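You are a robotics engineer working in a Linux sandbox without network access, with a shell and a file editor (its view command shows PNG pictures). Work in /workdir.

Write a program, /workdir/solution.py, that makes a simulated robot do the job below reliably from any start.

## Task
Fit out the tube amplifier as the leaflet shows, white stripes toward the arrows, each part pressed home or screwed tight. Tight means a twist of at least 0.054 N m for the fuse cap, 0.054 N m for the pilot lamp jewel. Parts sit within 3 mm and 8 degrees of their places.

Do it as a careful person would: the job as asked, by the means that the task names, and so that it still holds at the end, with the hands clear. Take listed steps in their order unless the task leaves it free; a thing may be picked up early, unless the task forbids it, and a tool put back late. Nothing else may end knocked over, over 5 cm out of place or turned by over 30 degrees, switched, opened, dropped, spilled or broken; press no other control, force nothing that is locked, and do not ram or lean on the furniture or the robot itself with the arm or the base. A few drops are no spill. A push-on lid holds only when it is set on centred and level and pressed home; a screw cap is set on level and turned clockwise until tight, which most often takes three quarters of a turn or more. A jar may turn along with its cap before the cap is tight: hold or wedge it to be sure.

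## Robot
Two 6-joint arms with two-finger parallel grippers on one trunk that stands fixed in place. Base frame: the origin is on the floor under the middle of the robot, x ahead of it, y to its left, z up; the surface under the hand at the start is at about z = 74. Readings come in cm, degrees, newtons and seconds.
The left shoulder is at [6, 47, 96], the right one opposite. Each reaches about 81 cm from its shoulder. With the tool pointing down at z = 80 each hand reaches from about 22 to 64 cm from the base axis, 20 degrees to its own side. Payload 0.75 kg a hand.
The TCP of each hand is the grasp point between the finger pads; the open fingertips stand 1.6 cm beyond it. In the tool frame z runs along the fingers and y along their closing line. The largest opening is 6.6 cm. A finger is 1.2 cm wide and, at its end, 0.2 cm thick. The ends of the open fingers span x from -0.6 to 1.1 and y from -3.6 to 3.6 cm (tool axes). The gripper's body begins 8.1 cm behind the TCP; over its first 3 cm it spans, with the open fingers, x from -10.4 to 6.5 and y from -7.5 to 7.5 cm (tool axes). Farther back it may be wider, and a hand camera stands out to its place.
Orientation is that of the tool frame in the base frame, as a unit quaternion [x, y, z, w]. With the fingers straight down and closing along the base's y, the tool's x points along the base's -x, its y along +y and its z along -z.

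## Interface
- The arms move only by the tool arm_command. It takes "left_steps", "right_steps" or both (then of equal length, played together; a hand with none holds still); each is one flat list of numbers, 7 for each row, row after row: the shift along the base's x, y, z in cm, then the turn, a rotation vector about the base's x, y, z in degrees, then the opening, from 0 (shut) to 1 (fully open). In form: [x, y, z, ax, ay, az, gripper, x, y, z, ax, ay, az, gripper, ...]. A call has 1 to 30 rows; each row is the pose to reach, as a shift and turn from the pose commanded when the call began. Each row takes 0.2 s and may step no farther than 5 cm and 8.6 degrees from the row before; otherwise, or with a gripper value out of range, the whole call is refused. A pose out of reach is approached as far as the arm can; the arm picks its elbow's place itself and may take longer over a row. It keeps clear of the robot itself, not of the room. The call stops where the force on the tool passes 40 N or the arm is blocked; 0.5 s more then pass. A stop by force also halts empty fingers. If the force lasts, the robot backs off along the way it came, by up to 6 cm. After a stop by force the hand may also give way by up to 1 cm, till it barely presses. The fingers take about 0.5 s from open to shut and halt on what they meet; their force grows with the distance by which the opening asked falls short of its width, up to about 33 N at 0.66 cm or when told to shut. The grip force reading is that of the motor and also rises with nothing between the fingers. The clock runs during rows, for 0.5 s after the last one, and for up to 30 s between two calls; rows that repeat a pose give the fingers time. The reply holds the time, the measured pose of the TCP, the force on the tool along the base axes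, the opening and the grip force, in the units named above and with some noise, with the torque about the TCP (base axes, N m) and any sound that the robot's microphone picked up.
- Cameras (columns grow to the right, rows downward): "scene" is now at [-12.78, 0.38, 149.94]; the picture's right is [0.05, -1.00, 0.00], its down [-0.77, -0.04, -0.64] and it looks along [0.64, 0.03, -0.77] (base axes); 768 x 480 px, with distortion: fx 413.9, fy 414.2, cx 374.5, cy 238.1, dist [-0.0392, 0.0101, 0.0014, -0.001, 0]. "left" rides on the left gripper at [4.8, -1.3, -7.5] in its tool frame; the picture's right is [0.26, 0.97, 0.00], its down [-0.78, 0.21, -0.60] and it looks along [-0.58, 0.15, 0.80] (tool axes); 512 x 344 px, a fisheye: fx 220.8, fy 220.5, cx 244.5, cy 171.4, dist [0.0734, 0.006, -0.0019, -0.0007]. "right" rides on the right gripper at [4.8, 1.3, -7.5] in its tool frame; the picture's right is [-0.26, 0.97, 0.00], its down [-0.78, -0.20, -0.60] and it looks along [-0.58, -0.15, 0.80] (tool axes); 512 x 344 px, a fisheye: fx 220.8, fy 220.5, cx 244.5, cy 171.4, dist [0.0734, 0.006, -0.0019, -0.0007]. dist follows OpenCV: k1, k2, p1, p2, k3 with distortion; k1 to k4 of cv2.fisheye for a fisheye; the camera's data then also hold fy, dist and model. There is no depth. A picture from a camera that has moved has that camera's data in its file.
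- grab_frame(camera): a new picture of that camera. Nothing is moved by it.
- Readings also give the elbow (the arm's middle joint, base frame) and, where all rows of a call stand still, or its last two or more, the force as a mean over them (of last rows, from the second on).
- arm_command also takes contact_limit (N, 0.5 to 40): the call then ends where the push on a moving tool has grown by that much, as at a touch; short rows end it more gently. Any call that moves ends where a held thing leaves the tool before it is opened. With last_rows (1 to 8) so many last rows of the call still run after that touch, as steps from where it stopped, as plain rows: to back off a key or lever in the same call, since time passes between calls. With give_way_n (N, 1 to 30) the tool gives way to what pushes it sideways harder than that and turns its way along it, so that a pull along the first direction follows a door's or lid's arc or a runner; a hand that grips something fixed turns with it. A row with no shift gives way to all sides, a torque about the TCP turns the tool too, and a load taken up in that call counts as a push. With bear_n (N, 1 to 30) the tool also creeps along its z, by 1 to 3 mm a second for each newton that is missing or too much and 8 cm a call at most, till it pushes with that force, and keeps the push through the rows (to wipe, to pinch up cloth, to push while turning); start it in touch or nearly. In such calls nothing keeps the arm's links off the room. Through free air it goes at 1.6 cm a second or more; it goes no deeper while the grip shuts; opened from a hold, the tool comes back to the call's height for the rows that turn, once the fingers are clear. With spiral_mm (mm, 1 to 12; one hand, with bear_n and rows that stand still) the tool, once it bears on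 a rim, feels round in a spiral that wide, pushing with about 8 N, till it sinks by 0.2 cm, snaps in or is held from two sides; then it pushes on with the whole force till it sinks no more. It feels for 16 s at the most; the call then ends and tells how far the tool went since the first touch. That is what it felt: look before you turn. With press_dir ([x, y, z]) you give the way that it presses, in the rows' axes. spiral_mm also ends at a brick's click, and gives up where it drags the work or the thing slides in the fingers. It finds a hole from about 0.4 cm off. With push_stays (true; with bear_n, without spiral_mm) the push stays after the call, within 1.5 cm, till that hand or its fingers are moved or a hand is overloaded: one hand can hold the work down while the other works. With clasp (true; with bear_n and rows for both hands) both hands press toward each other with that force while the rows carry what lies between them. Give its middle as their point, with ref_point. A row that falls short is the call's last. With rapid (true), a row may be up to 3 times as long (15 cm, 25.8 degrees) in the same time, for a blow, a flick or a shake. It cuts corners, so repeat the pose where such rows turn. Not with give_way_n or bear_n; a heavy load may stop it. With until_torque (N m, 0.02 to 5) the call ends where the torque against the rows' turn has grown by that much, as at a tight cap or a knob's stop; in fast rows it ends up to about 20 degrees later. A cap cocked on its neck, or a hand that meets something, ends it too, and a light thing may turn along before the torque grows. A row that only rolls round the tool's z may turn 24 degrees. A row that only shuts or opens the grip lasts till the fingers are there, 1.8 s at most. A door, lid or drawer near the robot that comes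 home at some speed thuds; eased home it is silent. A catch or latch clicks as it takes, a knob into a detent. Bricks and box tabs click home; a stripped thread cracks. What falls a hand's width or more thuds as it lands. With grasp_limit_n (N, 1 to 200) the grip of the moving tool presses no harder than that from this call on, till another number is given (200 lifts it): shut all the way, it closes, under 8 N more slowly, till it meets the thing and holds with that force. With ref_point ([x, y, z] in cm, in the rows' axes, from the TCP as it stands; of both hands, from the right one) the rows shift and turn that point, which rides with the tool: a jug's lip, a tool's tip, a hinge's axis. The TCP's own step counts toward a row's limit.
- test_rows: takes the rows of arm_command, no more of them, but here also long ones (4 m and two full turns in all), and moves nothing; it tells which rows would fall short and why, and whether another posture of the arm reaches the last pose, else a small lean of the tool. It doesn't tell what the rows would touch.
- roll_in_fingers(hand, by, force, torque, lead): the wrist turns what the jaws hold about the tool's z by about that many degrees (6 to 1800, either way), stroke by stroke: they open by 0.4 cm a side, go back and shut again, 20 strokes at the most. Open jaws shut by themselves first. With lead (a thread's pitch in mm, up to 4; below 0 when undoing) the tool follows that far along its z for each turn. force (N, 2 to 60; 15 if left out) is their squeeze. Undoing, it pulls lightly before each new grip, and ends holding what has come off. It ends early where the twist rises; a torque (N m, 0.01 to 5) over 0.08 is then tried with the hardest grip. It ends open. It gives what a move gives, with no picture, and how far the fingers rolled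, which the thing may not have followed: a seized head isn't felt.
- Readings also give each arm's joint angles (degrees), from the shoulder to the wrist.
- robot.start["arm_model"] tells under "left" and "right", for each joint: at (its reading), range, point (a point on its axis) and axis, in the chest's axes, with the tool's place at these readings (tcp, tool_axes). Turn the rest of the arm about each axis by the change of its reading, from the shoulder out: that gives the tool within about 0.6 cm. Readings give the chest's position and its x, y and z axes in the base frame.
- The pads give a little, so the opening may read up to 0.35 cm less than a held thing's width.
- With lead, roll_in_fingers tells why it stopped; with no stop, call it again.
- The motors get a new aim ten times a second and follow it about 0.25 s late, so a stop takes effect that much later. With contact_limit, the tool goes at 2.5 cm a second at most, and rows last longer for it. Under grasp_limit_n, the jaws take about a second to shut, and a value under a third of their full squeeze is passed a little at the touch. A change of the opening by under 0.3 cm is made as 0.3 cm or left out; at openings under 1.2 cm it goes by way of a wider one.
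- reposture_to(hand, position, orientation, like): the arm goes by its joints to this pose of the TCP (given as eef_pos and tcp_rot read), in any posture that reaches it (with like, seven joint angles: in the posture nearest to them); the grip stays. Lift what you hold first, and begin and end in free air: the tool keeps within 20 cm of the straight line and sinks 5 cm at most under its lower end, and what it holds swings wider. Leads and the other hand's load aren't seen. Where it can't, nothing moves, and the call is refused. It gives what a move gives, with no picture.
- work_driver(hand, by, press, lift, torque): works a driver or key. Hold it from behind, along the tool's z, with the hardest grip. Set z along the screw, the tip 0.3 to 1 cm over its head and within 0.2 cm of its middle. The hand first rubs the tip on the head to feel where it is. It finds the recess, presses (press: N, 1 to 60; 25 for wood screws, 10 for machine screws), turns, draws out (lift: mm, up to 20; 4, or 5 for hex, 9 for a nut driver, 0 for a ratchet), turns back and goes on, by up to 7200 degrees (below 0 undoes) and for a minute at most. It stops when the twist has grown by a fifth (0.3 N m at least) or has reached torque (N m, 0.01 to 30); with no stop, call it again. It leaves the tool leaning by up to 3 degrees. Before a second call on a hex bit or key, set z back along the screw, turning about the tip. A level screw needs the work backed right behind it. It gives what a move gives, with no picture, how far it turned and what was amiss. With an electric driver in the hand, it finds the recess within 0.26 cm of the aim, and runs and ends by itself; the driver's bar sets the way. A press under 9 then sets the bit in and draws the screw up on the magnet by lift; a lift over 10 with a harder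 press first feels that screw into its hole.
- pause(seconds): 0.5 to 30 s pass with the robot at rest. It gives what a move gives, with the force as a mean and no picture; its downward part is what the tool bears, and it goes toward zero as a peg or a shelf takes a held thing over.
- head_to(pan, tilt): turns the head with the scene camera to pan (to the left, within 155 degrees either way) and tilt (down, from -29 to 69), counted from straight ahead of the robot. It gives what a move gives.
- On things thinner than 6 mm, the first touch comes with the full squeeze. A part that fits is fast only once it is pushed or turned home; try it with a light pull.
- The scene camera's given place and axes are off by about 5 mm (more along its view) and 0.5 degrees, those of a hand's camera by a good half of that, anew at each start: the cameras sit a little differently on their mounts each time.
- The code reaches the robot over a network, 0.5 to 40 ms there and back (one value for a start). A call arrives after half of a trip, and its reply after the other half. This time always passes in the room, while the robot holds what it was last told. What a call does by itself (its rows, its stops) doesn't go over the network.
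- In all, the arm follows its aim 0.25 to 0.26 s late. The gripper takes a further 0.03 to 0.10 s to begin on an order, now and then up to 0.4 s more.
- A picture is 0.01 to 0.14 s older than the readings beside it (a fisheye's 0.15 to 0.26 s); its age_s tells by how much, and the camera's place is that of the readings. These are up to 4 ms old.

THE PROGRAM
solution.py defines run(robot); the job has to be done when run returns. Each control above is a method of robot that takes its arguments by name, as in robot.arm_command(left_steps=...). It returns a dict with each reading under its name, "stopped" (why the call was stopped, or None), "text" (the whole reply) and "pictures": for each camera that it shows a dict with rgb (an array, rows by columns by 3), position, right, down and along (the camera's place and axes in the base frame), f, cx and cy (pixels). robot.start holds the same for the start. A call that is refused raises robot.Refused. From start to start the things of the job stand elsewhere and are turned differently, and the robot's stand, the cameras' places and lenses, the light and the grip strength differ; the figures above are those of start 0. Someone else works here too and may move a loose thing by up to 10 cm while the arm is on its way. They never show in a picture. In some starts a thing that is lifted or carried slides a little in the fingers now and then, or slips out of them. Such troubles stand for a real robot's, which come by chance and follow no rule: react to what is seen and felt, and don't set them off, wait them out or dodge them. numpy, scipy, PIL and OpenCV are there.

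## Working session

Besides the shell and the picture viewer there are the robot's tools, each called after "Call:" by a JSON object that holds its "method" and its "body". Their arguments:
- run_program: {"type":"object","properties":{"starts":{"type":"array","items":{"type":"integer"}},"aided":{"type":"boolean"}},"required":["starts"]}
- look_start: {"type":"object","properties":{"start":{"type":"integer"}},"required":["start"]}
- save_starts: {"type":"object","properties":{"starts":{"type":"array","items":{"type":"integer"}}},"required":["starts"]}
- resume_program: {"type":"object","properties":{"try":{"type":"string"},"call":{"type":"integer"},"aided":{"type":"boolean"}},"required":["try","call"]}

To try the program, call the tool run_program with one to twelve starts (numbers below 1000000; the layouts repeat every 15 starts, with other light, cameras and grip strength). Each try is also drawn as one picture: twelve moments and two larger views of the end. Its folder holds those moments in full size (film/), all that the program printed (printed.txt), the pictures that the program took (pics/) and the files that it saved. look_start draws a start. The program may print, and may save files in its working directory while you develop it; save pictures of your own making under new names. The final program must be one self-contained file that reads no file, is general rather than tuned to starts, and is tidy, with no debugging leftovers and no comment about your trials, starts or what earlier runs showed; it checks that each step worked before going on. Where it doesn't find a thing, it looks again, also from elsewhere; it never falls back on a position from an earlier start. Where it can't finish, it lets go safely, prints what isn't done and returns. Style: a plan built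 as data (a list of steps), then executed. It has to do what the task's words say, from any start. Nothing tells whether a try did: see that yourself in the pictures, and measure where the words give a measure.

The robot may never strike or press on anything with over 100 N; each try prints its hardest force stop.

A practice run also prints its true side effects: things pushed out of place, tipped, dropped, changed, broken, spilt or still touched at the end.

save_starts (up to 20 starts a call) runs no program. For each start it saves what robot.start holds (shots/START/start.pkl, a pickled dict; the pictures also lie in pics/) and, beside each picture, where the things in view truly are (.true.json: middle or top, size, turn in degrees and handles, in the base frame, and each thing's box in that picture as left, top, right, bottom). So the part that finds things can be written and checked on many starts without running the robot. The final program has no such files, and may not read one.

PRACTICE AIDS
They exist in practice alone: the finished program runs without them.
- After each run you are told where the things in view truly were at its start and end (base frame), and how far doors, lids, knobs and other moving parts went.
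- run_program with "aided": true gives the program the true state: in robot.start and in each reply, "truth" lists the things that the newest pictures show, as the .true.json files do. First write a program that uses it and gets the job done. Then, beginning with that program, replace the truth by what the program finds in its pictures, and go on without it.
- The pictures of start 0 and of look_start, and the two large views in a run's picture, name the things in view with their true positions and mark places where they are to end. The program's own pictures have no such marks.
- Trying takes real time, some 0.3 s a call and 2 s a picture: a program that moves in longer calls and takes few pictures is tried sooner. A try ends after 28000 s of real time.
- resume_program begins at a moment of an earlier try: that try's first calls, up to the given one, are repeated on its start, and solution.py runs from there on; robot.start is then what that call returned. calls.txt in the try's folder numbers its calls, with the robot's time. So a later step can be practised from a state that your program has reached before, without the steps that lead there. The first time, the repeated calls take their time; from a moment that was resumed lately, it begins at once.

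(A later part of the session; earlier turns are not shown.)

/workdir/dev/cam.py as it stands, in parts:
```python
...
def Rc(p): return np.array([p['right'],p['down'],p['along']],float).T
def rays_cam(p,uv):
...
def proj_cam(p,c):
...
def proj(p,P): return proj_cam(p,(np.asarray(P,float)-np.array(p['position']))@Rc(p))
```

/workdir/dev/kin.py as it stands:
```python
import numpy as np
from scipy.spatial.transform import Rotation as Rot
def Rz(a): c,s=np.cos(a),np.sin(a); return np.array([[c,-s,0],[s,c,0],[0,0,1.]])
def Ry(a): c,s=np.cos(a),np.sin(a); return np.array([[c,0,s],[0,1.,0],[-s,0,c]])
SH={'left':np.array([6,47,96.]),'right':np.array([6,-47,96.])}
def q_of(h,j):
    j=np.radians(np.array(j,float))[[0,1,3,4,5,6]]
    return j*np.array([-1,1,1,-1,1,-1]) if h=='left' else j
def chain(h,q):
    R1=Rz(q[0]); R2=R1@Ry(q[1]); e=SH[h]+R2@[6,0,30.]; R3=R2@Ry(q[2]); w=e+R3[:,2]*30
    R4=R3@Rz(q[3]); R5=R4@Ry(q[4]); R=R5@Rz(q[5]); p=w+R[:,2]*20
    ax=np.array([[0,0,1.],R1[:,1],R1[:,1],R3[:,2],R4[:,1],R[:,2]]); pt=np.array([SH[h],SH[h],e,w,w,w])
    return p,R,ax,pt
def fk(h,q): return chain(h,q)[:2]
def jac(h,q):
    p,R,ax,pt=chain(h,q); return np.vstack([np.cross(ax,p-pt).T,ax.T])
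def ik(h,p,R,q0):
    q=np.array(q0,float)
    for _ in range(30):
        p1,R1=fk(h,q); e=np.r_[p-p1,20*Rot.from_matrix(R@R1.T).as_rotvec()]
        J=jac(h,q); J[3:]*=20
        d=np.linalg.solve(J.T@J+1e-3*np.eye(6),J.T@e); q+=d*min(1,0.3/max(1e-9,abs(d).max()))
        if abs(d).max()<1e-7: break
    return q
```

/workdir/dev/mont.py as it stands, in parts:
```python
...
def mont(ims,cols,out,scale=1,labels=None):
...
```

```bash
cd /workdir; python3 - <<'E'
import sys; sys.path.insert(0,'/workdir/dev')
from kin import *; import pickle
np.set_printoptions(precision=2,suppress=True,linewidth=200)
def meas(r,h): return ik(h,np.array(r[h+'_eef_pos']),Rot.from_quat(r[h+'_tcp_rot']).as_matrix(),q_of(h,r[h+'_joint angles']))
for run in ('006_start0','006_start15','006_start30'):
  log=pickle.load(open(f'/workdir/runs/{run}/log.pkl','rb'))
  h='left'
  for j in range(6):
    L=[(r,c) for t,r,c in log if t==f'stair{j}']
    qm=np.degrees([q_of(h,r[h+'_joint angles']) for r,c in L]); qc=np.degrees([ik(h,*c[h],q_of(h,r[h+'_joint angles'])) for r,c in L])
    if run=='006_start0':
        print(j,'cmd',qc[:,j]-qc[-1,j]); print('  meas',qm[:,j]-qc[-1,j])
        tau=np.array([jac(h,q_of(h,r[h+'_joint angles'])).T@np.r_[np.array(r[h+'_wrist_force'])/100,r[h+'_moment']] for r,c in L])
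        print('  tau',tau[:,j])
  for h in SH:
    L=[(r,c) for t,r,c in log if t=='view']; L=L[:28] if h=='left' else L[28:]
    qm=np.degrees([q_of(h,r[h+'_joint angles']) for r,c in L]); qc=np.degrees([ik(h,*c[h],q_of(h,r[h+'_joint angles'])) for r,c in L])
    tau=np.array([jac(h,q_of(h,r[h+'_joint angles'])).T@np.r_[np.array(r[h+'_wrist_force'])/100,r[h+'_moment']] for r,c in L])
    e=(qm-qc)[1:]; d=np.diff(qc,axis=0); tau=tau[1:]
    print(run,h)
    for j in range(6):
        up=d[:,j]>2; dn=d[:,j]<-2
        print('  j',j,'up %.2f+-%.2f dn %.2f+-%.2f'%(e[up,j].mean(),e[up,j].std(),e[dn,j].mean(),e[dn,j].std()),'tau up %.2f+-%.2f dn %.2f+-%.2f'%(tau[up,j].mean(),tau[up,j].std(),tau[dn,j].mean(),tau[dn,j].std()))
E
```

```text
0 cmd [ 0.4  0.8  1.2  1.6  2.   2.4  2.   1.6  1.2  0.8  0.4  0.  -0.4 -0.8 -1.2 -1.6 -2.  -2.4 -2.  -1.6 -1.2 -0.8 -0.4  0. ]
  meas [ 0.04  0.54  0.94  1.34  1.74  2.14  2.14  1.74  1.34  0.94  0.54  0.14 -0.26 -0.66 -1.06 -1.46 -1.96 -2.36 -2.26 -1.86 -1.46 -1.06 -0.66 -0.26]
  tau [-0.24 -0.59 -0.18 -0.92 -0.45  0.04  0.3   0.33 -0.12  0.13  0.2   0.34  0.41 -0.01  0.13  0.48  0.57 -0.51 -0.36 -0.06 -0.2  -0.1  -0.32 -0.37]
1 cmd [ 0.4  0.8  1.2  1.6  2.   2.4  2.   1.6  1.2  0.8  0.4  0.  -0.4 -0.8 -1.2 -1.6 -2.  -2.4 -2.  -1.6 -1.2 -0.8 -0.4  0. ]
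  meas [ 0.31  0.31  0.51  1.11  1.21  1.81  1.81  1.81  1.81  1.81  1.81  1.51  1.31  0.81  0.41  0.21 -0.19 -0.89 -0.89 -0.89 -0.89 -0.89 -0.89 -0.49]
  tau [ 0.14  0.37 -1.38  0.37 -2.31 -0.98  1.45  1.31  0.39  2.51  1.05  1.36  2.08  1.23  2.11  3.29  2.19  0.85  2.07 -0.49 -0.15  0.13 -1.43 -0.36]
2 cmd [ 0.4  0.8  1.2  1.6  2.   2.4  2.   1.6  1.2  0.8  0.4  0.  -0.4 -0.8 -1.2 -1.6 -2.  -2.4 -2.  -1.6 -1.2 -0.8 -0.4  0. ]
  meas [ 0.72  1.02  1.62  1.92  2.02  2.62  2.82  2.52  2.02  1.62  1.22  0.92  0.42  0.12 -0.58 -1.08 -1.58 -1.68 -1.78 -1.38 -0.68 -0.48  0.02  0.12]
  tau [-2.47 -0.5  -0.26 -2.15 -0.8  -1.94  2.94  4.08  4.39  3.94  4.42  3.55  4.08  2.92  3.54  3.81  4.27  3.82 -1.8  -2.18 -2.14 -2.39 -1.04 -1.19]
3 cmd [ 0.4  0.8  1.2  1.6  2.   2.4  2.   1.6  1.2  0.8  0.4 -0.  -0.4 -0.8 -1.2 -1.6 -2.  -2.4 -2.  -1.6 -1.2 -0.8 -0.4  0. ]
  meas [ 0.41  0.81  1.41  1.41  2.01  2.21  2.31  2.11  1.61  1.31  0.81  0.41  0.01 -0.49 -0.79 -1.19 -1.59 -1.89 -1.89 -1.69 -0.99 -0.69 -0.49 -0.09]
  tau [-0.05 -0.12  0.12 -0.08 -0.14 -0.12  0.1   0.28  0.14  0.02 -0.02  0.15 -0.09 -0.03  0.03 -0.06  0.12  0.13  0.02  0.    0.11 -0.09 -0.19 -0.02]
4 cmd [ 0.4  0.8  1.2  1.6  2.   2.4  2.   1.6  1.2  0.8  0.4  0.  -0.4 -0.8 -1.2 -1.6 -2.  -2.4 -2.  -1.6 -1.2 -0.8 -0.4  0. ]
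  meas [-0.18  0.42  0.42  1.02  1.32  1.42  1.72  1.72  1.02  1.02  0.02  0.02 -0.58 -0.88 -1.08 -1.48 -1.88 -2.68 -2.28 -1.98 -1.68 -1.28 -1.08 -0.38]
  tau [-0.15  1.25 -1.4   0.24 -1.48 -1.6   1.27  1.39 -0.6   1.31 -1.1   0.99 -0.7   1.77  0.83  0.9   1.37 -0.21  1.    0.74  0.86  0.64 -0.76  0.53]
5 cmd [ 0.4  0.8  1.2  1.6  2.   2.4  2.   1.6  1.2  0.8  0.4  0.  -0.4 -0.8 -1.2 -1.6 -2.  -2.4 -2.  -1.6 -1.2 -0.8 -0.4  0. ]
  meas [ 0.02  0.02  0.82  1.12  1.32  2.02  2.02  1.52  1.42  0.92  0.42 -0.08 -0.68 -0.68 -1.18 -1.58 -2.08 -2.48 -1.98 -1.98 -1.68 -1.28 -0.88 -0.28]
  tau [-0.1  -0.08 -0.01 -0.09 -0.11 -0.03  0.04 -0.02  0.11 -0.04  0.01 -0.02 -0.02 -0.02 -0.01 -0.01 -0.01 -0.05 -0.02  0.03 -0.07 -0.08 -0.04  0.03]
006_start0 left
  j 0 up -0.15+-0.25 dn -0.02+-0.18 tau up -0.22+-0.44 dn 0.65+-1.15
  j 1 up -0.46+-0.22 dn 1.62+-0.24 tau up 1.44+-1.27 dn 0.55+-0.85
  j 2 up 0.11+-0.40 dn 1.05+-0.43 tau up -2.43+-2.62 dn 4.63+-0.83
  j 3 up 0.52+-0.44 dn 0.24+-0.71 tau up -0.17+-0.30 dn 0.00+-0.07
  j 4 up -0.21+-0.35 dn -0.19+-0.50 tau up 0.87+-2.89 dn 0.37+-2.78
  j 5 up -0.09+-0.45 dn -0.17+-0.28 tau up -0.01+-0.04 dn 0.01+-0.04
006_start0 right
  j 0 up -0.44+-0.11 dn -0.15+-0.28 tau up -0.15+-0.87 dn 0.50+-0.75
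  j 1 up -0.97+-0.43 dn 1.39+-0.57 tau up 2.00+-1.24 dn 1.10+-1.12
  j 2 up 0.32+-0.53 dn 1.13+-0.86 tau up -3.69+-1.30 dn 5.22+-1.21
  j 3 up 1.11+-0.91 dn 1.27+-0.81 tau up -0.01+-0.21 dn -0.07+-0.21
  j 4 up -0.35+-0.76 dn -0.09+-0.75 tau up 1.08+-3.14 dn 0.08+-3.16
  j 5 up -1.12+-0.74 dn -1.44+-0.57 tau up 0.00+-0.04 dn -0.04+-0.03
006_start15 left
  j 0 up -0.14+-0.23 dn -0.09+-0.15 tau up -0.23+-0.32 dn 0.76+-1.21
  j 1 up -0.60+-0.19 dn 1.47+-0.24 tau up 1.15+-1.25 dn 0.40+-0.73
  j 2 up 0.50+-0.37 dn 1.52+-0.41 tau up -2.78+-2.48 dn 4.48+-0.74
  j 3 up 0.50+-0.36 dn 0.04+-0.67 tau up -0.11+-0.27 dn 0.03+-0.14
  j 4 up -0.49+-0.31 dn -0.37+-0.49 tau up 0.75+-2.88 dn 0.16+-2.85
  j 5 up 0.02+-0.49 dn -0.19+-0.25 tau up -0.01+-0.04 dn 0.03+-0.04
006_start15 right
  j 0 up -0.44+-0.12 dn -0.21+-0.24 tau up -0.13+-0.63 dn 0.29+-0.90
  j 1 up -0.91+-0.37 dn 1.45+-0.47 tau up 1.87+-0.73 dn 1.17+-0.97
  j 2 up 0.57+-0.46 dn 1.56+-0.74 tau up -3.52+-1.30 dn 5.14+-1.02
  j 3 up 1.09+-0.81 dn 1.38+-0.77 tau up -0.03+-0.21 dn -0.07+-0.14
  j 4 up -0.50+-0.69 dn -0.12+-0.71 tau up 1.30+-2.99 dn 0.07+-3.18
  j 5 up -1.12+-0.72 dn -1.44+-0.59 tau up 0.00+-0.05 dn -0.02+-0.03
006_start30 left
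  j 0 up -0.03+-0.27 dn 0.01+-0.19 tau up -0.29+-0.51 dn 0.48+-1.14
  j 1 up -0.68+-0.33 dn 1.46+-0.24 tau up 1.06+-0.96 dn 0.47+-1.00
  j 2 up 0.22+-0.40 dn 1.34+-0.39 tau up -2.70+-2.18 dn 4.11+-1.08
  j 3 up 0.40+-0.42 dn -0.06+-0.76 tau up -0.14+-0.28 dn -0.04+-0.12
  j 4 up -0.55+-0.40 dn -0.39+-0.44 tau up 0.82+-2.86 dn -0.04+-2.57
  j 5 up 0.23+-0.60 dn 0.05+-0.30 tau up 0.00+-0.04 dn 0.01+-0.04
006_start30 right
  j 0 up -0.49+-0.12 dn -0.25+-0.25 tau up 0.01+-0.73 dn 0.51+-0.74
  j 1 up -1.01+-0.26 dn 1.41+-0.53 tau up 1.83+-0.84 dn 1.19+-1.36
  j 2 up 0.55+-0.43 dn 1.62+-0.57 tau up -3.44+-1.91 dn 5.13+-1.10
  j 3 up 1.17+-0.88 dn 1.48+-0.86 tau up 0.01+-0.23 dn -0.05+-0.20
  j 4 up -0.41+-0.78 dn 0.08+-0.61 tau up 1.32+-2.99 dn 0.27+-3.28
  j 5 up -1.27+-0.89 dn -1.47+-0.73 tau up -0.00+-0.05 dn -0.02+-0.02
```

```bash
cd /workdir; python3 - <<'E'
import sys; sys.path.insert(0,'/workdir/dev')
from kin import *; import pickle
np.set_printoptions(precision=2,suppress=True,linewidth=200)
log=pickle.load(open(f'/workdir/runs/006_start0/log.pkl','rb'))
for h in ('right',):
    L=[(r,c) for t,r,c in log if t=='view']; L=L[:28] if h=='left' else L[28:]
    qp=None;t0=0
    for r,c in L:
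        qm=q_of(h,r[h+'_joint angles']); qc=ik(h,*c[h],qm)
        R=Rot.from_quat(r[h+'_tcp_rot']).as_matrix()
        print('%.1f'%(r['clock']-t0),r[h+'_eef_pos']-c[h][0],Rot.from_matrix(R@c[h][1].T).as_rotvec(degrees=True),np.degrees(qm-qc),np.degrees(qc-qp).round() if qp is not None else '',np.array(r[h+'_wrist_force']))
        qp=qc;t0=r['clock']
print(L[3][0]['text'])
E
```

```text
185.2 [-0.13  0.05  0.94] [1.08 0.71 0.28] [-0.34 -0.89 -0.24  1.68  0.8  -1.36]  [0.8 1.7 4.7]
1.8 [-0.34 -0.13  0.24] [0.33 1.07 0.78] [-0.36 -0.38  0.03  1.99  1.05 -1.91] [ -8.   2. -15.  -0.  -7.   8.] [-11.4  -8.8   0.7]
1.3 [ 0.03 -0.03 -1.78] [-0.5   1.77  0.43] [-0.52  1.76 -0.11  1.66 -0.29 -1.46] [ 10.  -4.   2. -14.  10.  28.] [12.5 15.1 -1.3]
1.8 [ 0.15 -0.12  0.89] [ 1.44  0.36 -0.19] [-0.62 -1.15  0.57  1.28 -0.19 -0.89] [  1.   8.   1.   9.  12. -17.] [0.3 0.4 2.2]
1.7 [-0.19 -0.51 -1.72] [-0.94  1.23  0.52] [-0.38  1.02  1.24  1.02 -1.12 -1.13] [  6.  -4.   8. -21. -20.  40.] [10.7 17.3 -3.6]
1.6 [-0.31 -0.13 -1.65] [-0.68  1.82  0.42] [-0.31  1.51  0.15  2.14  0.03 -1.99] [ -9.  -5.   5.  17.  -9. -37.] [10.4 13.1 -2.7]
1.3 [-0.4  -0.24  0.25] [0.47 0.83 0.85] [-0.37 -0.79  0.97  2.56  0.25 -2.65] [ -1.   7.  -3.   7.  -3. -13.] [-11.6 -12.1   1.4]
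1.4 [-0.09 -0.29  0.27] [0.44 1.02 0.12] [-0.53 -0.44  0.4   1.65  0.57 -1.25] [  3.   9. -20.   2.  16.  -6.] [-13.2 -17.8  -0.4]
1.7 [-0.26 -0.12 -2.25] [-0.95  3.05  0.47] [-0.43  2.47 -0.64  1.53  1.22 -0.91] [-12.  -9.   4.   8.   5. -16.] [ 6.   5.8 -4.7]
1.8 [-0.11 -0.36  0.25] [0.36 1.04 0.53] [-0.51 -0.79  1.09  1.54  0.05 -1.38] [ 15.  11. -15. -11.  12.  22.] [-14.6 -21.9  -2.9]
2.3 [-0.31 -0.13 -1.05] [-0.53  0.63  0.85] [ 0.03 -0.19  2.15  0.32 -1.39 -0.48] [ -2.  -3.   1. -25.  -4.  53.] [-5.7 -7.3 -3.4]
1.6 [-0.47 -0.3  -1.86] [-1.02  1.48  0.7 ] [-0.08  1.48  0.65  1.19 -0.66 -1.4 ] [ -2.  -8.  32.   3. -33. -15.] [11.  15.1 -5.4]
1.6 [ 0.04 -0.04 -1.35] [-0.75  1.14  0.63] [-0.4   1.32  0.01  1.34 -0.73 -1.65] [  7. -14.   8. -11.   8.  19.] [10.1 13.1 -2.9]
1.7 [-0.25 -0.2   0.36] [-0.12 -0.12  0.91] [ 0.06 -1.05  1.49  0.02 -0.69 -0.75] [ -4.  18. -29.   5.  26.  14.] [-12.3 -17.3  -2.1]
2.1 [-0.06 -0.45  0.3 ] [0.31 0.57 0.26] [-0.41 -1.09  1.57  1.09 -0.5  -1.06] [  4.   3.  -3.  19.  -6. -45.] [-11.2 -20.2  -1.9]
1.6 [-0.52 -0.3   0.19] [0.11 1.19 0.47] [-0.21 -0.97  1.39  1.35  0.28 -1.01] [ -8.   5.  -2.  12.  -6. -32.] [-14.8 -16.8   0.1]
1.7 [-0.19 -0.6  -1.84] [-1.01  1.48  0.5 ] [-0.52  1.31  0.82  2.09 -0.74 -2.45] [  3. -12.  27. -25. -28.  42.] [12.2 15.5 -5.7]
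1.6 [-0.14 -0.4   0.19] [0.3  0.21 0.82] [-0.35 -1.43  2.46  0.66 -1.5  -0.99] [  7.  15. -30.   4.  23.   4.] [-11.5 -22.1  -0.2]
1.5 [-0.24 -0.32 -1.47] [-0.78  1.34  0.43] [-0.29  1.33  0.43  0.92 -0.35 -0.94] [ -8. -13.  19.  11.   8.  -8.] [12.  16.8 -4.6]
1.6 [-0.1  -0.35  0.3 ] [0.58 0.19 0.67] [-0.4  -1.46  2.19  0.9  -1.3  -0.94] [  2.   6. -21.  -7.   9.  10.] [-12.9 -20.8  -3.7]
1.3 [ 0.03 -0.3  -1.55] [-1.31  1.13  0.49] [-0.43  1.52  0.09  0.84 -0.11 -1.24] [  6. -13.  26.  -7. -14.  12.] [10.4 18.8 -0.8]
2.6 [-0.31 -0.23  0.47] [-0.19 -0.8   0.05] [ 0.35 -1.48  1.94 -0.67 -0.85  0.12] [-14.  16. -20.  33.  28.  21.] [-15.2 -15.7  -0.6]
3.1 [-0.46 -0.33 -1.79] [-0.81  1.88  0.47] [-0.29  1.52  0.22  2.31  0.11 -2.27] [  0.  -9.  24. -15. -52. -64.] [12.7 14.3 -5.6]
1.4 [-0.37 -0.25 -0.79] [-0.3   1.57  0.87] [-0.33  0.47  0.4   1.86  0.79 -1.82] [ -4.   1. -15.  16.  16. -27.] [-10.6  -8.7  -4. ]
1.4 [-0.08 -0.37 -1.96] [-1.04  2.14  0.47] [-0.6   1.85 -0.1   2.33  0.34 -2.27] [  7.  -3.   6. -15.  -4.  26.] [13.5 15.  -2.8]
1.9 [ 0.01 -0.19  0.34] [ 0.5  -0.33  0.55] [-0.17 -0.83  1.15 -0.4  -1.04 -0.01] [ 14.   1.   9. -37.   6.  73.] [2.3 3.3 1.1]
1.7 [-0.4  -0.38 -1.65] [-2.21  0.48  1.15] [ 0.38  1.15  1.48 -0.68 -0.62 -0.28] [-4. -5. -7. 13. 22.  5.] [-0.4 -1.4 -7.5]
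3.0 [-0.3  -0.1   0.29] [0.47 1.4  0.65] [-0.44 -0.   -0.46  1.72  1.25 -1.07] [ -14.    8.  -22.   35.   -2. -103.] [-16.7 -15.8  -4.5]
clock: 190.1
left_eef_pos: [30.21, 37.96, 104.15]
left_tcp_rot: [-0.001, 1.0, 0.003, -0.001]
left_wrist_force: [6.6, -3.1, -0.2]
left_mean force: [6.02, -2.98, 0.63]
left_moment: [-0.03, -0.2, 0.03]
left_opening: 6.6
left_finger_force: 0.1
left_joint angles: [20.7, -18.7, 0.0, 113.0, -0.2, 86.0, 20.7]
left_elbow: [2.31, 48.42, 126.31]
right_eef_pos: [39.49, -4.05, 86.88]
right_tcp_rot: [-0.407, 0.911, 0.035, 0.052]
right_wrist_force: [0.3, 0.4, 2.2]
right_mean force: [0.68, 0.5, 3.17]
right_moment: [0.17, -0.22, -0.03]
right_opening: 6.6
right_finger_force: 0.1
right_joint angles: [51.8, 38.6, 0.0, 69.0, 0.8, 65.4, 3.3]
right_elbow: [20.51, -28.61, 115.7]
right joints allow a turn about the tool's z of: [170.0, -170.0]
chest position: [-0.01, 0.01, 96.0]
chest axes: [[1.0, 0.0, 0.0], [0.0, 1.0, 0.0], [0.0, 0.0, 1.0]]
head pan, tilt: [2.7, 50.0]
```

```bash
cd /workdir; cat >> dev/cam.py <<'E'
def ortho(p,T,z,u0,u1,v0,v1,s,img=None):
    """T=(x,y,yaw_deg) frame u right, v away"""
    a=np.radians(T[2]); u,v=np.meshgrid(np.arange(u0,u1,1/s),np.arange(v1,v0,-1/s))
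    P=np.stack([T[0]+np.cos(a)*u-np.sin(a)*v,T[1]+np.sin(a)*u+np.cos(a)*v,np.full_like(u,z)],-1)
    m=proj(p,P).astype(np.float32)
    return cv2.remap(p['rgb'] if img is None else img,m[...,0],m[...,1],cv2.INTER_CUBIC)
def pics(run,cam=None):
    log=pickle.load(open(f'/workdir/runs/{run}/log.pkl','rb')); out=[]; last=None
    for e in log:
        t,r=e[0],e[1]
        if 'left_eef_pos' in r: last=r
        if t.startswith('pic_'):
            for c,p in r['pictures'].items():
                if cam in (None,c): p=dict(p); p['rep']=last; p['cam']=c; p['tag']=t; p['truth']=r.get('truth'); out.append(p)
    return out
E
python3 - <<'E'
import sys; sys.path.insert(0,'/workdir/dev')
from cam import *; from mont import *
P=pics('006_start0')
ims=[ortho(P[0],(47.4,8.9,-89),78,-20,20,-13,13,22)[...,::-1]]
L=sorted([p for p in P if p['cam']=='left'],key=lambda p:p['along'][2])
for p in L[:3]: ims.append(ortho(p,(47.4,8.9,-89),78,-20,20,-13,13,22)[...,::-1]); print(p['position'],p['along'])
mont(ims,2,'/workdir/v/a.png')
E
```

```text
[37.52 22.16 99.58] [ 0.2406 -0.0883 -0.9666]
[38.32 21.84 95.55] [ 0.3031  0.0881 -0.9489]
[42.2   7.26 95.81] [ 0.245   0.3573 -0.9013]
```

View /workdir/v/a.png

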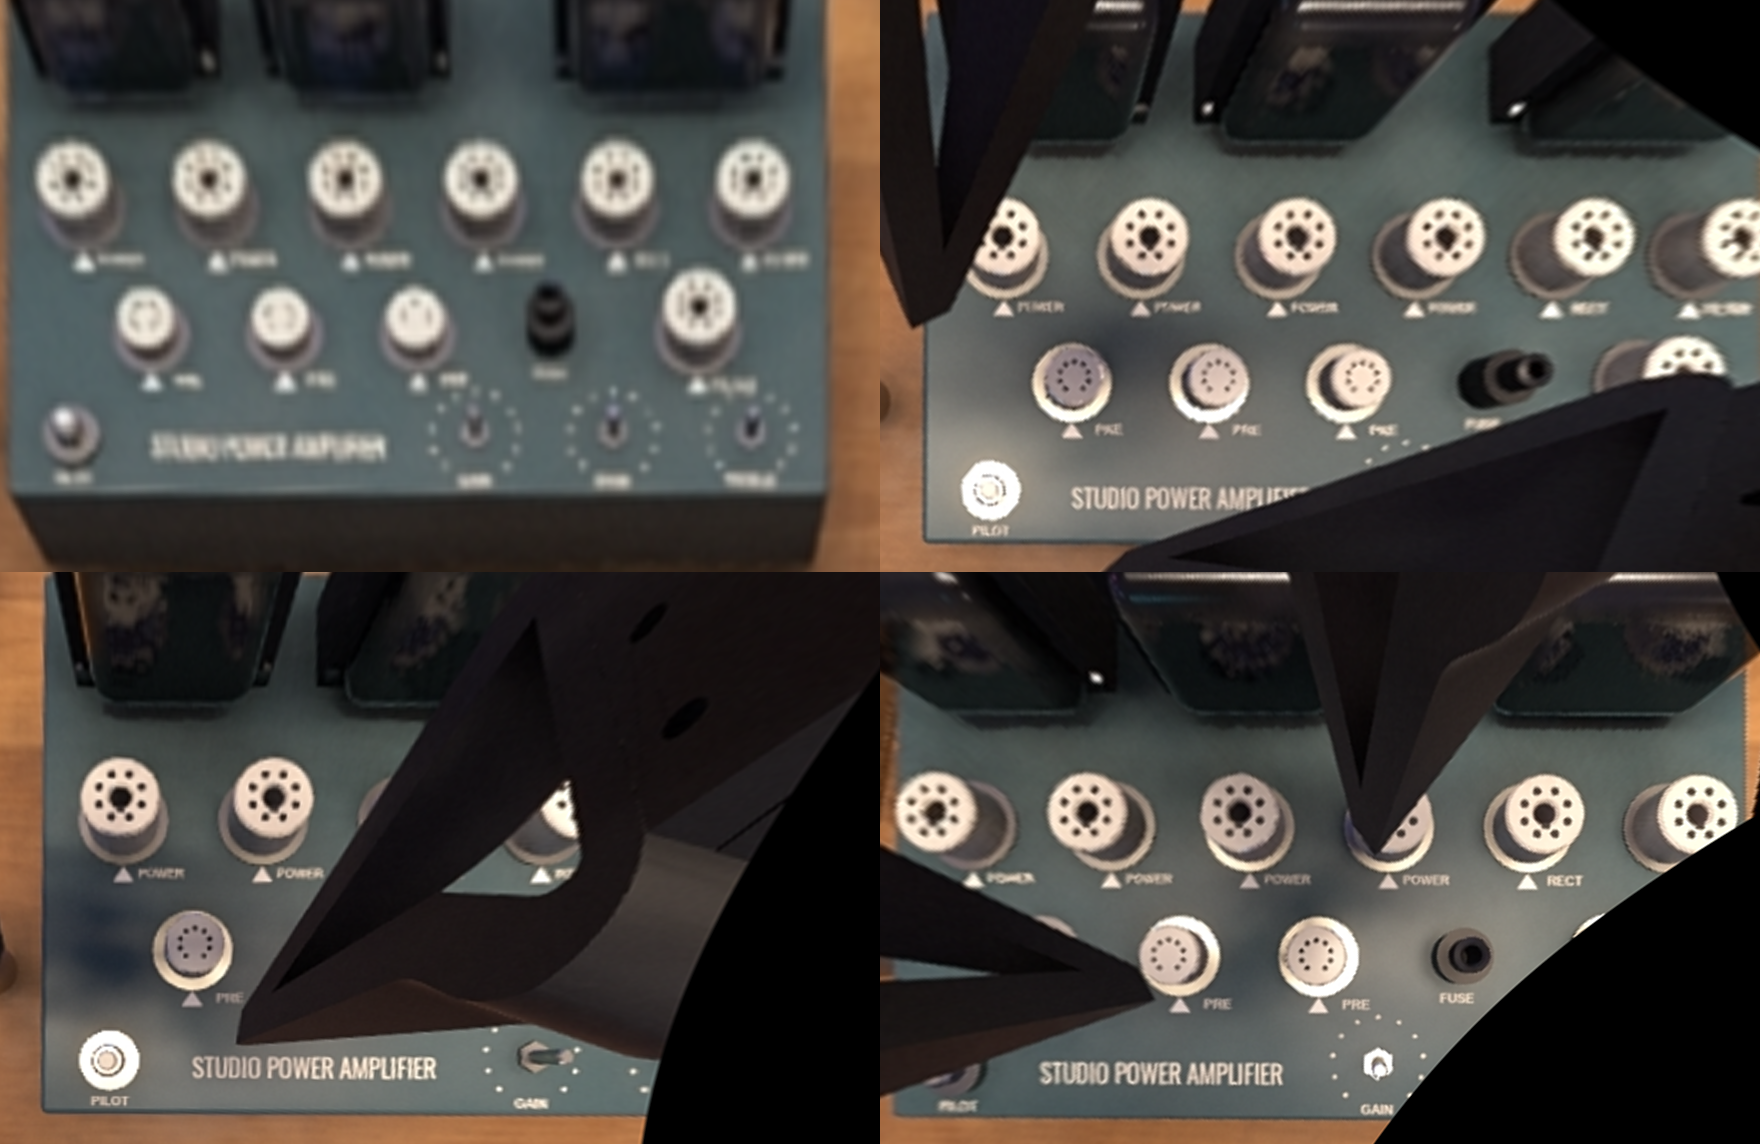

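```bash
cd /workdir; cat > dev/ba.py <<'E'
import sys; sys.path.insert(0,'/workdir/dev')
from cam import *; from mont import *; from kin import *
from scipy.optimize import least_squares
S=20
def draw(half,fn,ss=4):
    n=int(round(half*S)); g=(np.arange((2*n+1)*ss)-((2*n+1)*ss-1)/2)/(S*ss)
    u,v=np.meshgrid(g,g); return cv2.resize(fn(u,v).astype(np.float32),(2*n+1,2*n+1),interpolation=cv2.INTER_AREA)
def octal(u,v):
    m=(np.hypot(u,v)<1.55)*0.6+0.4
    m[np.hypot(u,v)<0.43]=0; m[(abs(u)<0.13)&(v<0)&(v>-0.55)]=0
    for k in range(8): a=np.radians(22.5+45*k); m[np.hypot(u-0.87*np.cos(a),v-0.87*np.sin(a))<0.17]=0
    return m
def noval(u,v):
    m=(np.hypot(u,v)<1.15)*0.5+0.5
    for k in range(1,10): a=np.radians(-90+36*k); m[np.hypot(u-0.6*np.cos(a),v-0.6*np.sin(a))<0.09]=0
    return m
def tri(u,v): return (v>-0.3)&(abs(u)<(0.3-v)*0.7)
def dot(u,v): return np.hypot(u,v)<0.11
TPL={'oct':draw(1.15,octal),'nov':draw(0.85,noval),'tri':draw(0.5,tri),'dot':draw(0.35,dot)}
def model0():
    F=[]
    for u,v in [(-14.5+5.8*i,1.6) for i in range(6)]+[(12.3,-3.8)]: F+=[('oct',[u,v,1.6]),('tri',[u,v-2.7,0])]
    for u in (-11.6,-5.8,0): F+=[('nov',[u,-4.3,1.0]),('tri',[u,-6.4,0])]
    return F
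def measure(p,gray,o,R,kind,X,win):
    t=TPL[kind]; n=t.shape[0]//2; w=int(win*S); g=np.arange(-n-w,n+w+1)/S
    u,v=np.meshgrid(g,g); P=np.stack([X[0]+u,X[1]+v,np.full_like(u,X[2])],-1)
    m=proj_cam(p,(P-o)@R).astype(np.float32); c=m[n+w,n+w]
    if not(0<c[0]<gray.shape[1] and 0<c[1]<gray.shape[0]): return None
    im=cv2.remap(gray,m[...,0],m[...,1],cv2.INTER_CUBIC)
    J=np.array([m[n+w,n+w+1]-c,m[n+w+1,n+w]-c]); sv=np.linalg.svd(J)[1]
    tt=cv2.GaussianBlur(t,(0,0),0.8/np.sqrt(sv[0]*sv[1]),borderType=cv2.BORDER_REPLICATE)
    return cv2.matchTemplate(im,tt,cv2.TM_CCOEFF_NORMED),sv[1]*S
def peak(r):
    j,i=np.unravel_index(np.argmax(r),r.shape)
    if not(0<i<r.shape[1]-1 and 0<j<r.shape[0]-1): return None,0
    f=lambda a,b,c:(a-c)/(2*(a-2*b+c)-1e-9)
    return (np.array([i+f(*r[j,i-1:i+2]),j+f(*r[j-1:j+2,i])])-r.shape[0]//2)/S,r[j,i]
def pose(x,o,R): return o+x[:3],Rot.from_rotvec(x[3:]).as_matrix()@R
def fit(p,o,R,X,uv):
    def res(x):
        o1,R1=pose(x,o,R); return np.r_[(proj_cam(p,(X-o1)@R1)-uv).ravel(),x[:3]/1.5,x[3:]/0.08]
    r=least_squares(res,np.zeros(6),loss='soft_l1',f_scale=0.7); return pose(r.x,o,R)
def locate(p,o,R,F):
    gray=cv2.cvtColor(p['rgb'],cv2.COLOR_RGB2GRAY).astype(np.float32)
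    big=[(k,X) for k,X in F if k in('oct','tri')]
    acc=0
    for k,X in big:
        m=measure(p,gray,o,R,k,X,2.5)
        if m and m[1]>4: acc=acc+cv2.dilate(np.clip(m[0]-0.6,0,1),np.ones((9,9)))*(2 if k=='oct' else 1)
    if np.isscalar(acc): return None
    acc=cv2.GaussianBlur(acc,(0,0),3); j,i=np.unravel_index(np.argmax(acc),acc.shape); o=o-np.r_[(np.array([i,j])-50)/S,0]
    for it,win in enumerate((0.9,0.5,0.3,0.3)):
        obs=[]
        for n,(k,X) in enumerate(F):
            if it<2 and k in ('nov','dot'): continue
            m=measure(p,gray,o,R,k,X,win)
            if not m or m[1]<(4 if k!='dot' else 7): continue
            d,s=peak(m[0])
            if s>(0.75 if k!='dot' else 0.7): obs.append((n,proj_cam(p,(np.array(X)+np.r_[d,0]-o)@R),s))
        if len(obs)<4: return None
        X=np.array([F[n][1] for n,_,_ in obs]); uv=np.array([a[1] for a in obs]); o,R=fit(p,o,R,X,uv)
    return o,R,obs,np.linalg.norm(proj_cam(p,(X-o)@R)-uv,axis=1)
def tochassis(p,T,z):
    A=Rz(np.radians(T[2])); return A.T@(np.array(p['position'])-[T[0],T[1],z]),A.T@Rc(p)
if __name__=='__main__':
    np.set_printoptions(precision=3,suppress=True,linewidth=200)
    F=model0(); P=[p for r in ('006_start0','006_start15','006_start30') for p in pics(r) if p['cam']!='scene']
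    for rnd in range(2):
        V=[]
        for p in P:
            o,R=tochassis(p,(47.4,8.9,-89),78.8); r=locate(p,o,R,F)
            if r and len(r[2])>=8: V.append((p,o,R)+r)
        print(len(V),np.median(np.concatenate([v[-1] for v in V])))
        X=np.array([f[1] for f in F],float); poses=[(v[3],v[4]) for v in V]
        for it in range(12):
            for n in range(len(F)):
                A=np.zeros((3,3));b=np.zeros(3)
                for v,(o,R) in zip(V,poses):
                    for m,uv,s in v[5]:
                        if m==n:
                            d=R@rays_cam(v[0],uv)[0]; M=(np.eye(3)-np.outer(d,d))/np.sum((X[n]-o)**2); e=np.linalg.norm(proj_cam(v[0],(X[n]-o)@R)-uv); M/=1+e*e; A+=M;b+=M@o
                if np.linalg.det(A)>1e-12: X[n]=np.linalg.solve(A,b)
            poses=[fit(v[0],o,R,X[[a[0] for a in v[5]]],np.array([a[1] for a in v[5]])) for v,(o,R) in zip(V,poses)]
        F=[(k,x) for (k,_),x in zip(F,X)]
    for f in F: print(f)
    pickle.dump((F,[(v[0],o,R) for v,(o,R) in zip(V,poses)]),open('/workdir/dev/ba.pkl','wb'))
E
time python3 dev/ba.py
```

```text
90 0.49973204849549213
122 0.17847184424463258
('oct', array([-14.624,   1.137,   1.568]))
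('tri', array([-14.608,  -1.103,  -0.02 ]))
('oct', array([-8.775,  1.155,  1.587]))
('tri', array([-8.758, -1.086,  0.01 ]))
('oct', array([-2.935,  1.178,  1.61 ]))
('tri', array([-2.924, -1.055,  0.025]))
('oct', array([2.904, 1.213, 1.617]))
('tri', array([ 2.918, -1.023,  0.034]))
('oct', array([8.747, 1.257, 1.618]))
('tri', array([ 8.757, -0.986,  0.035]))
('oct', array([14.602,  1.298,  1.616]))
('tri', array([14.608, -0.946,  0.038]))
('oct', array([12.298, -4.166,  1.574]))
('tri', array([12.321, -6.412, -0.021]))
('nov', array([-11.674,  -4.29 ,   0.958]))
('tri', array([-11.656,  -6.34 ,  -0.034]))
('nov', array([-5.832, -4.269,  0.979]))
('tri', array([-5.805, -6.317, -0.02 ]))
('nov', array([ 0.002, -4.24 ,  0.99 ]))
('tri', array([ 0.02 , -6.287, -0.011]))
real	0m38.795s
user	0m37.101s
sys	0m0.512s
```

```bash
cd /workdir; cat > dev/mosaic.py <<'E'
import sys; sys.path.insert(0,'/workdir/dev')
from ba import *
np.set_printoptions(precision=3,suppress=True,linewidth=200)
F0,V=pickle.load(open('/workdir/dev/ba.pkl','rb'))
F=[]
for u,v in [(-14.5+5.8*i,1.2) for i in range(6)]+[(12.2,-4.2)]: F+=[('oct',[u,v,1.57]),('tri',[u,v-2.225,0])]
for u in (-11.6,-5.8,0): F+=[('nov',[u,-4.2,1.0]),('tri',[u,-6.23,0])]
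W=[]
for p,o,R in V:
    r=locate(p,o,R,F)
    if r and len(r[2])>=8: W.append((p,r[0],r[1],np.sqrt(np.mean(r[3]**2))))
print(len(W),np.median([w[3] for w in W]))
pickle.dump((F,W),open('/workdir/dev/ba2.pkl','wb'))
def mosaic(z,u0,u1,v0,v1,s,steep=0.5):
    u,v=np.meshgrid(np.arange(u0,u1,1/s),np.arange(v1,v0,-1/s)); P=np.stack([u,v,np.full_like(u,z)],-1)
    L=[]
    for p,o,R,e in W:
        if e>0.35 or p['cam']!='left': continue
        m=proj_cam(p,(P-o)@R).astype(np.float32); im=cv2.remap(p['rgb'],m[...,0],m[...,1],cv2.INTER_CUBIC).astype(np.float16)
        d=np.linalg.norm(P-o,axis=-1); bad=(im.max(-1)<28)|((o[2]-z)/d<steep)|(d>24); im[bad]=np.nan; L.append(im)
    L=np.array(L); out=np.vstack([np.nanmedian(L[:,i:i+40].astype(np.float32),0) for i in range(0,L.shape[1],40)])
    return np.nan_to_num(out).astype(np.uint8)[...,::-1].copy()
if __name__=='__main__':
    im=mosaic(0,-19,19,-12.5,13,40)
    for u in range(-18,19,2): cv2.line(im,((u+19)*40,1005),((u+19)*40,1020),(0,255,255)); cv2.putText(im,str(u),((u+19)*40+2,1015),0,0.4,(0,255,255))
    for v in range(-12,13,2): cv2.line(im,(0,(13-v)*40),(15,(13-v)*40),(0,255,255)); cv2.putText(im,str(v),(2,(13-v)*40-2),0,0.4,(0,255,255))
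    cv2.imwrite('/workdir/v/mosaic.png',im)
E
python3 dev/mosaic.py 2>&1 | grep -v Warn
```

```text
  L=np.array(L); out=np.vstack([np.nanmedian(L[:,i:i+40].astype(np.float32),0) for i in range(0,L.shape[1],40)])
121 0.12945216067866394
```

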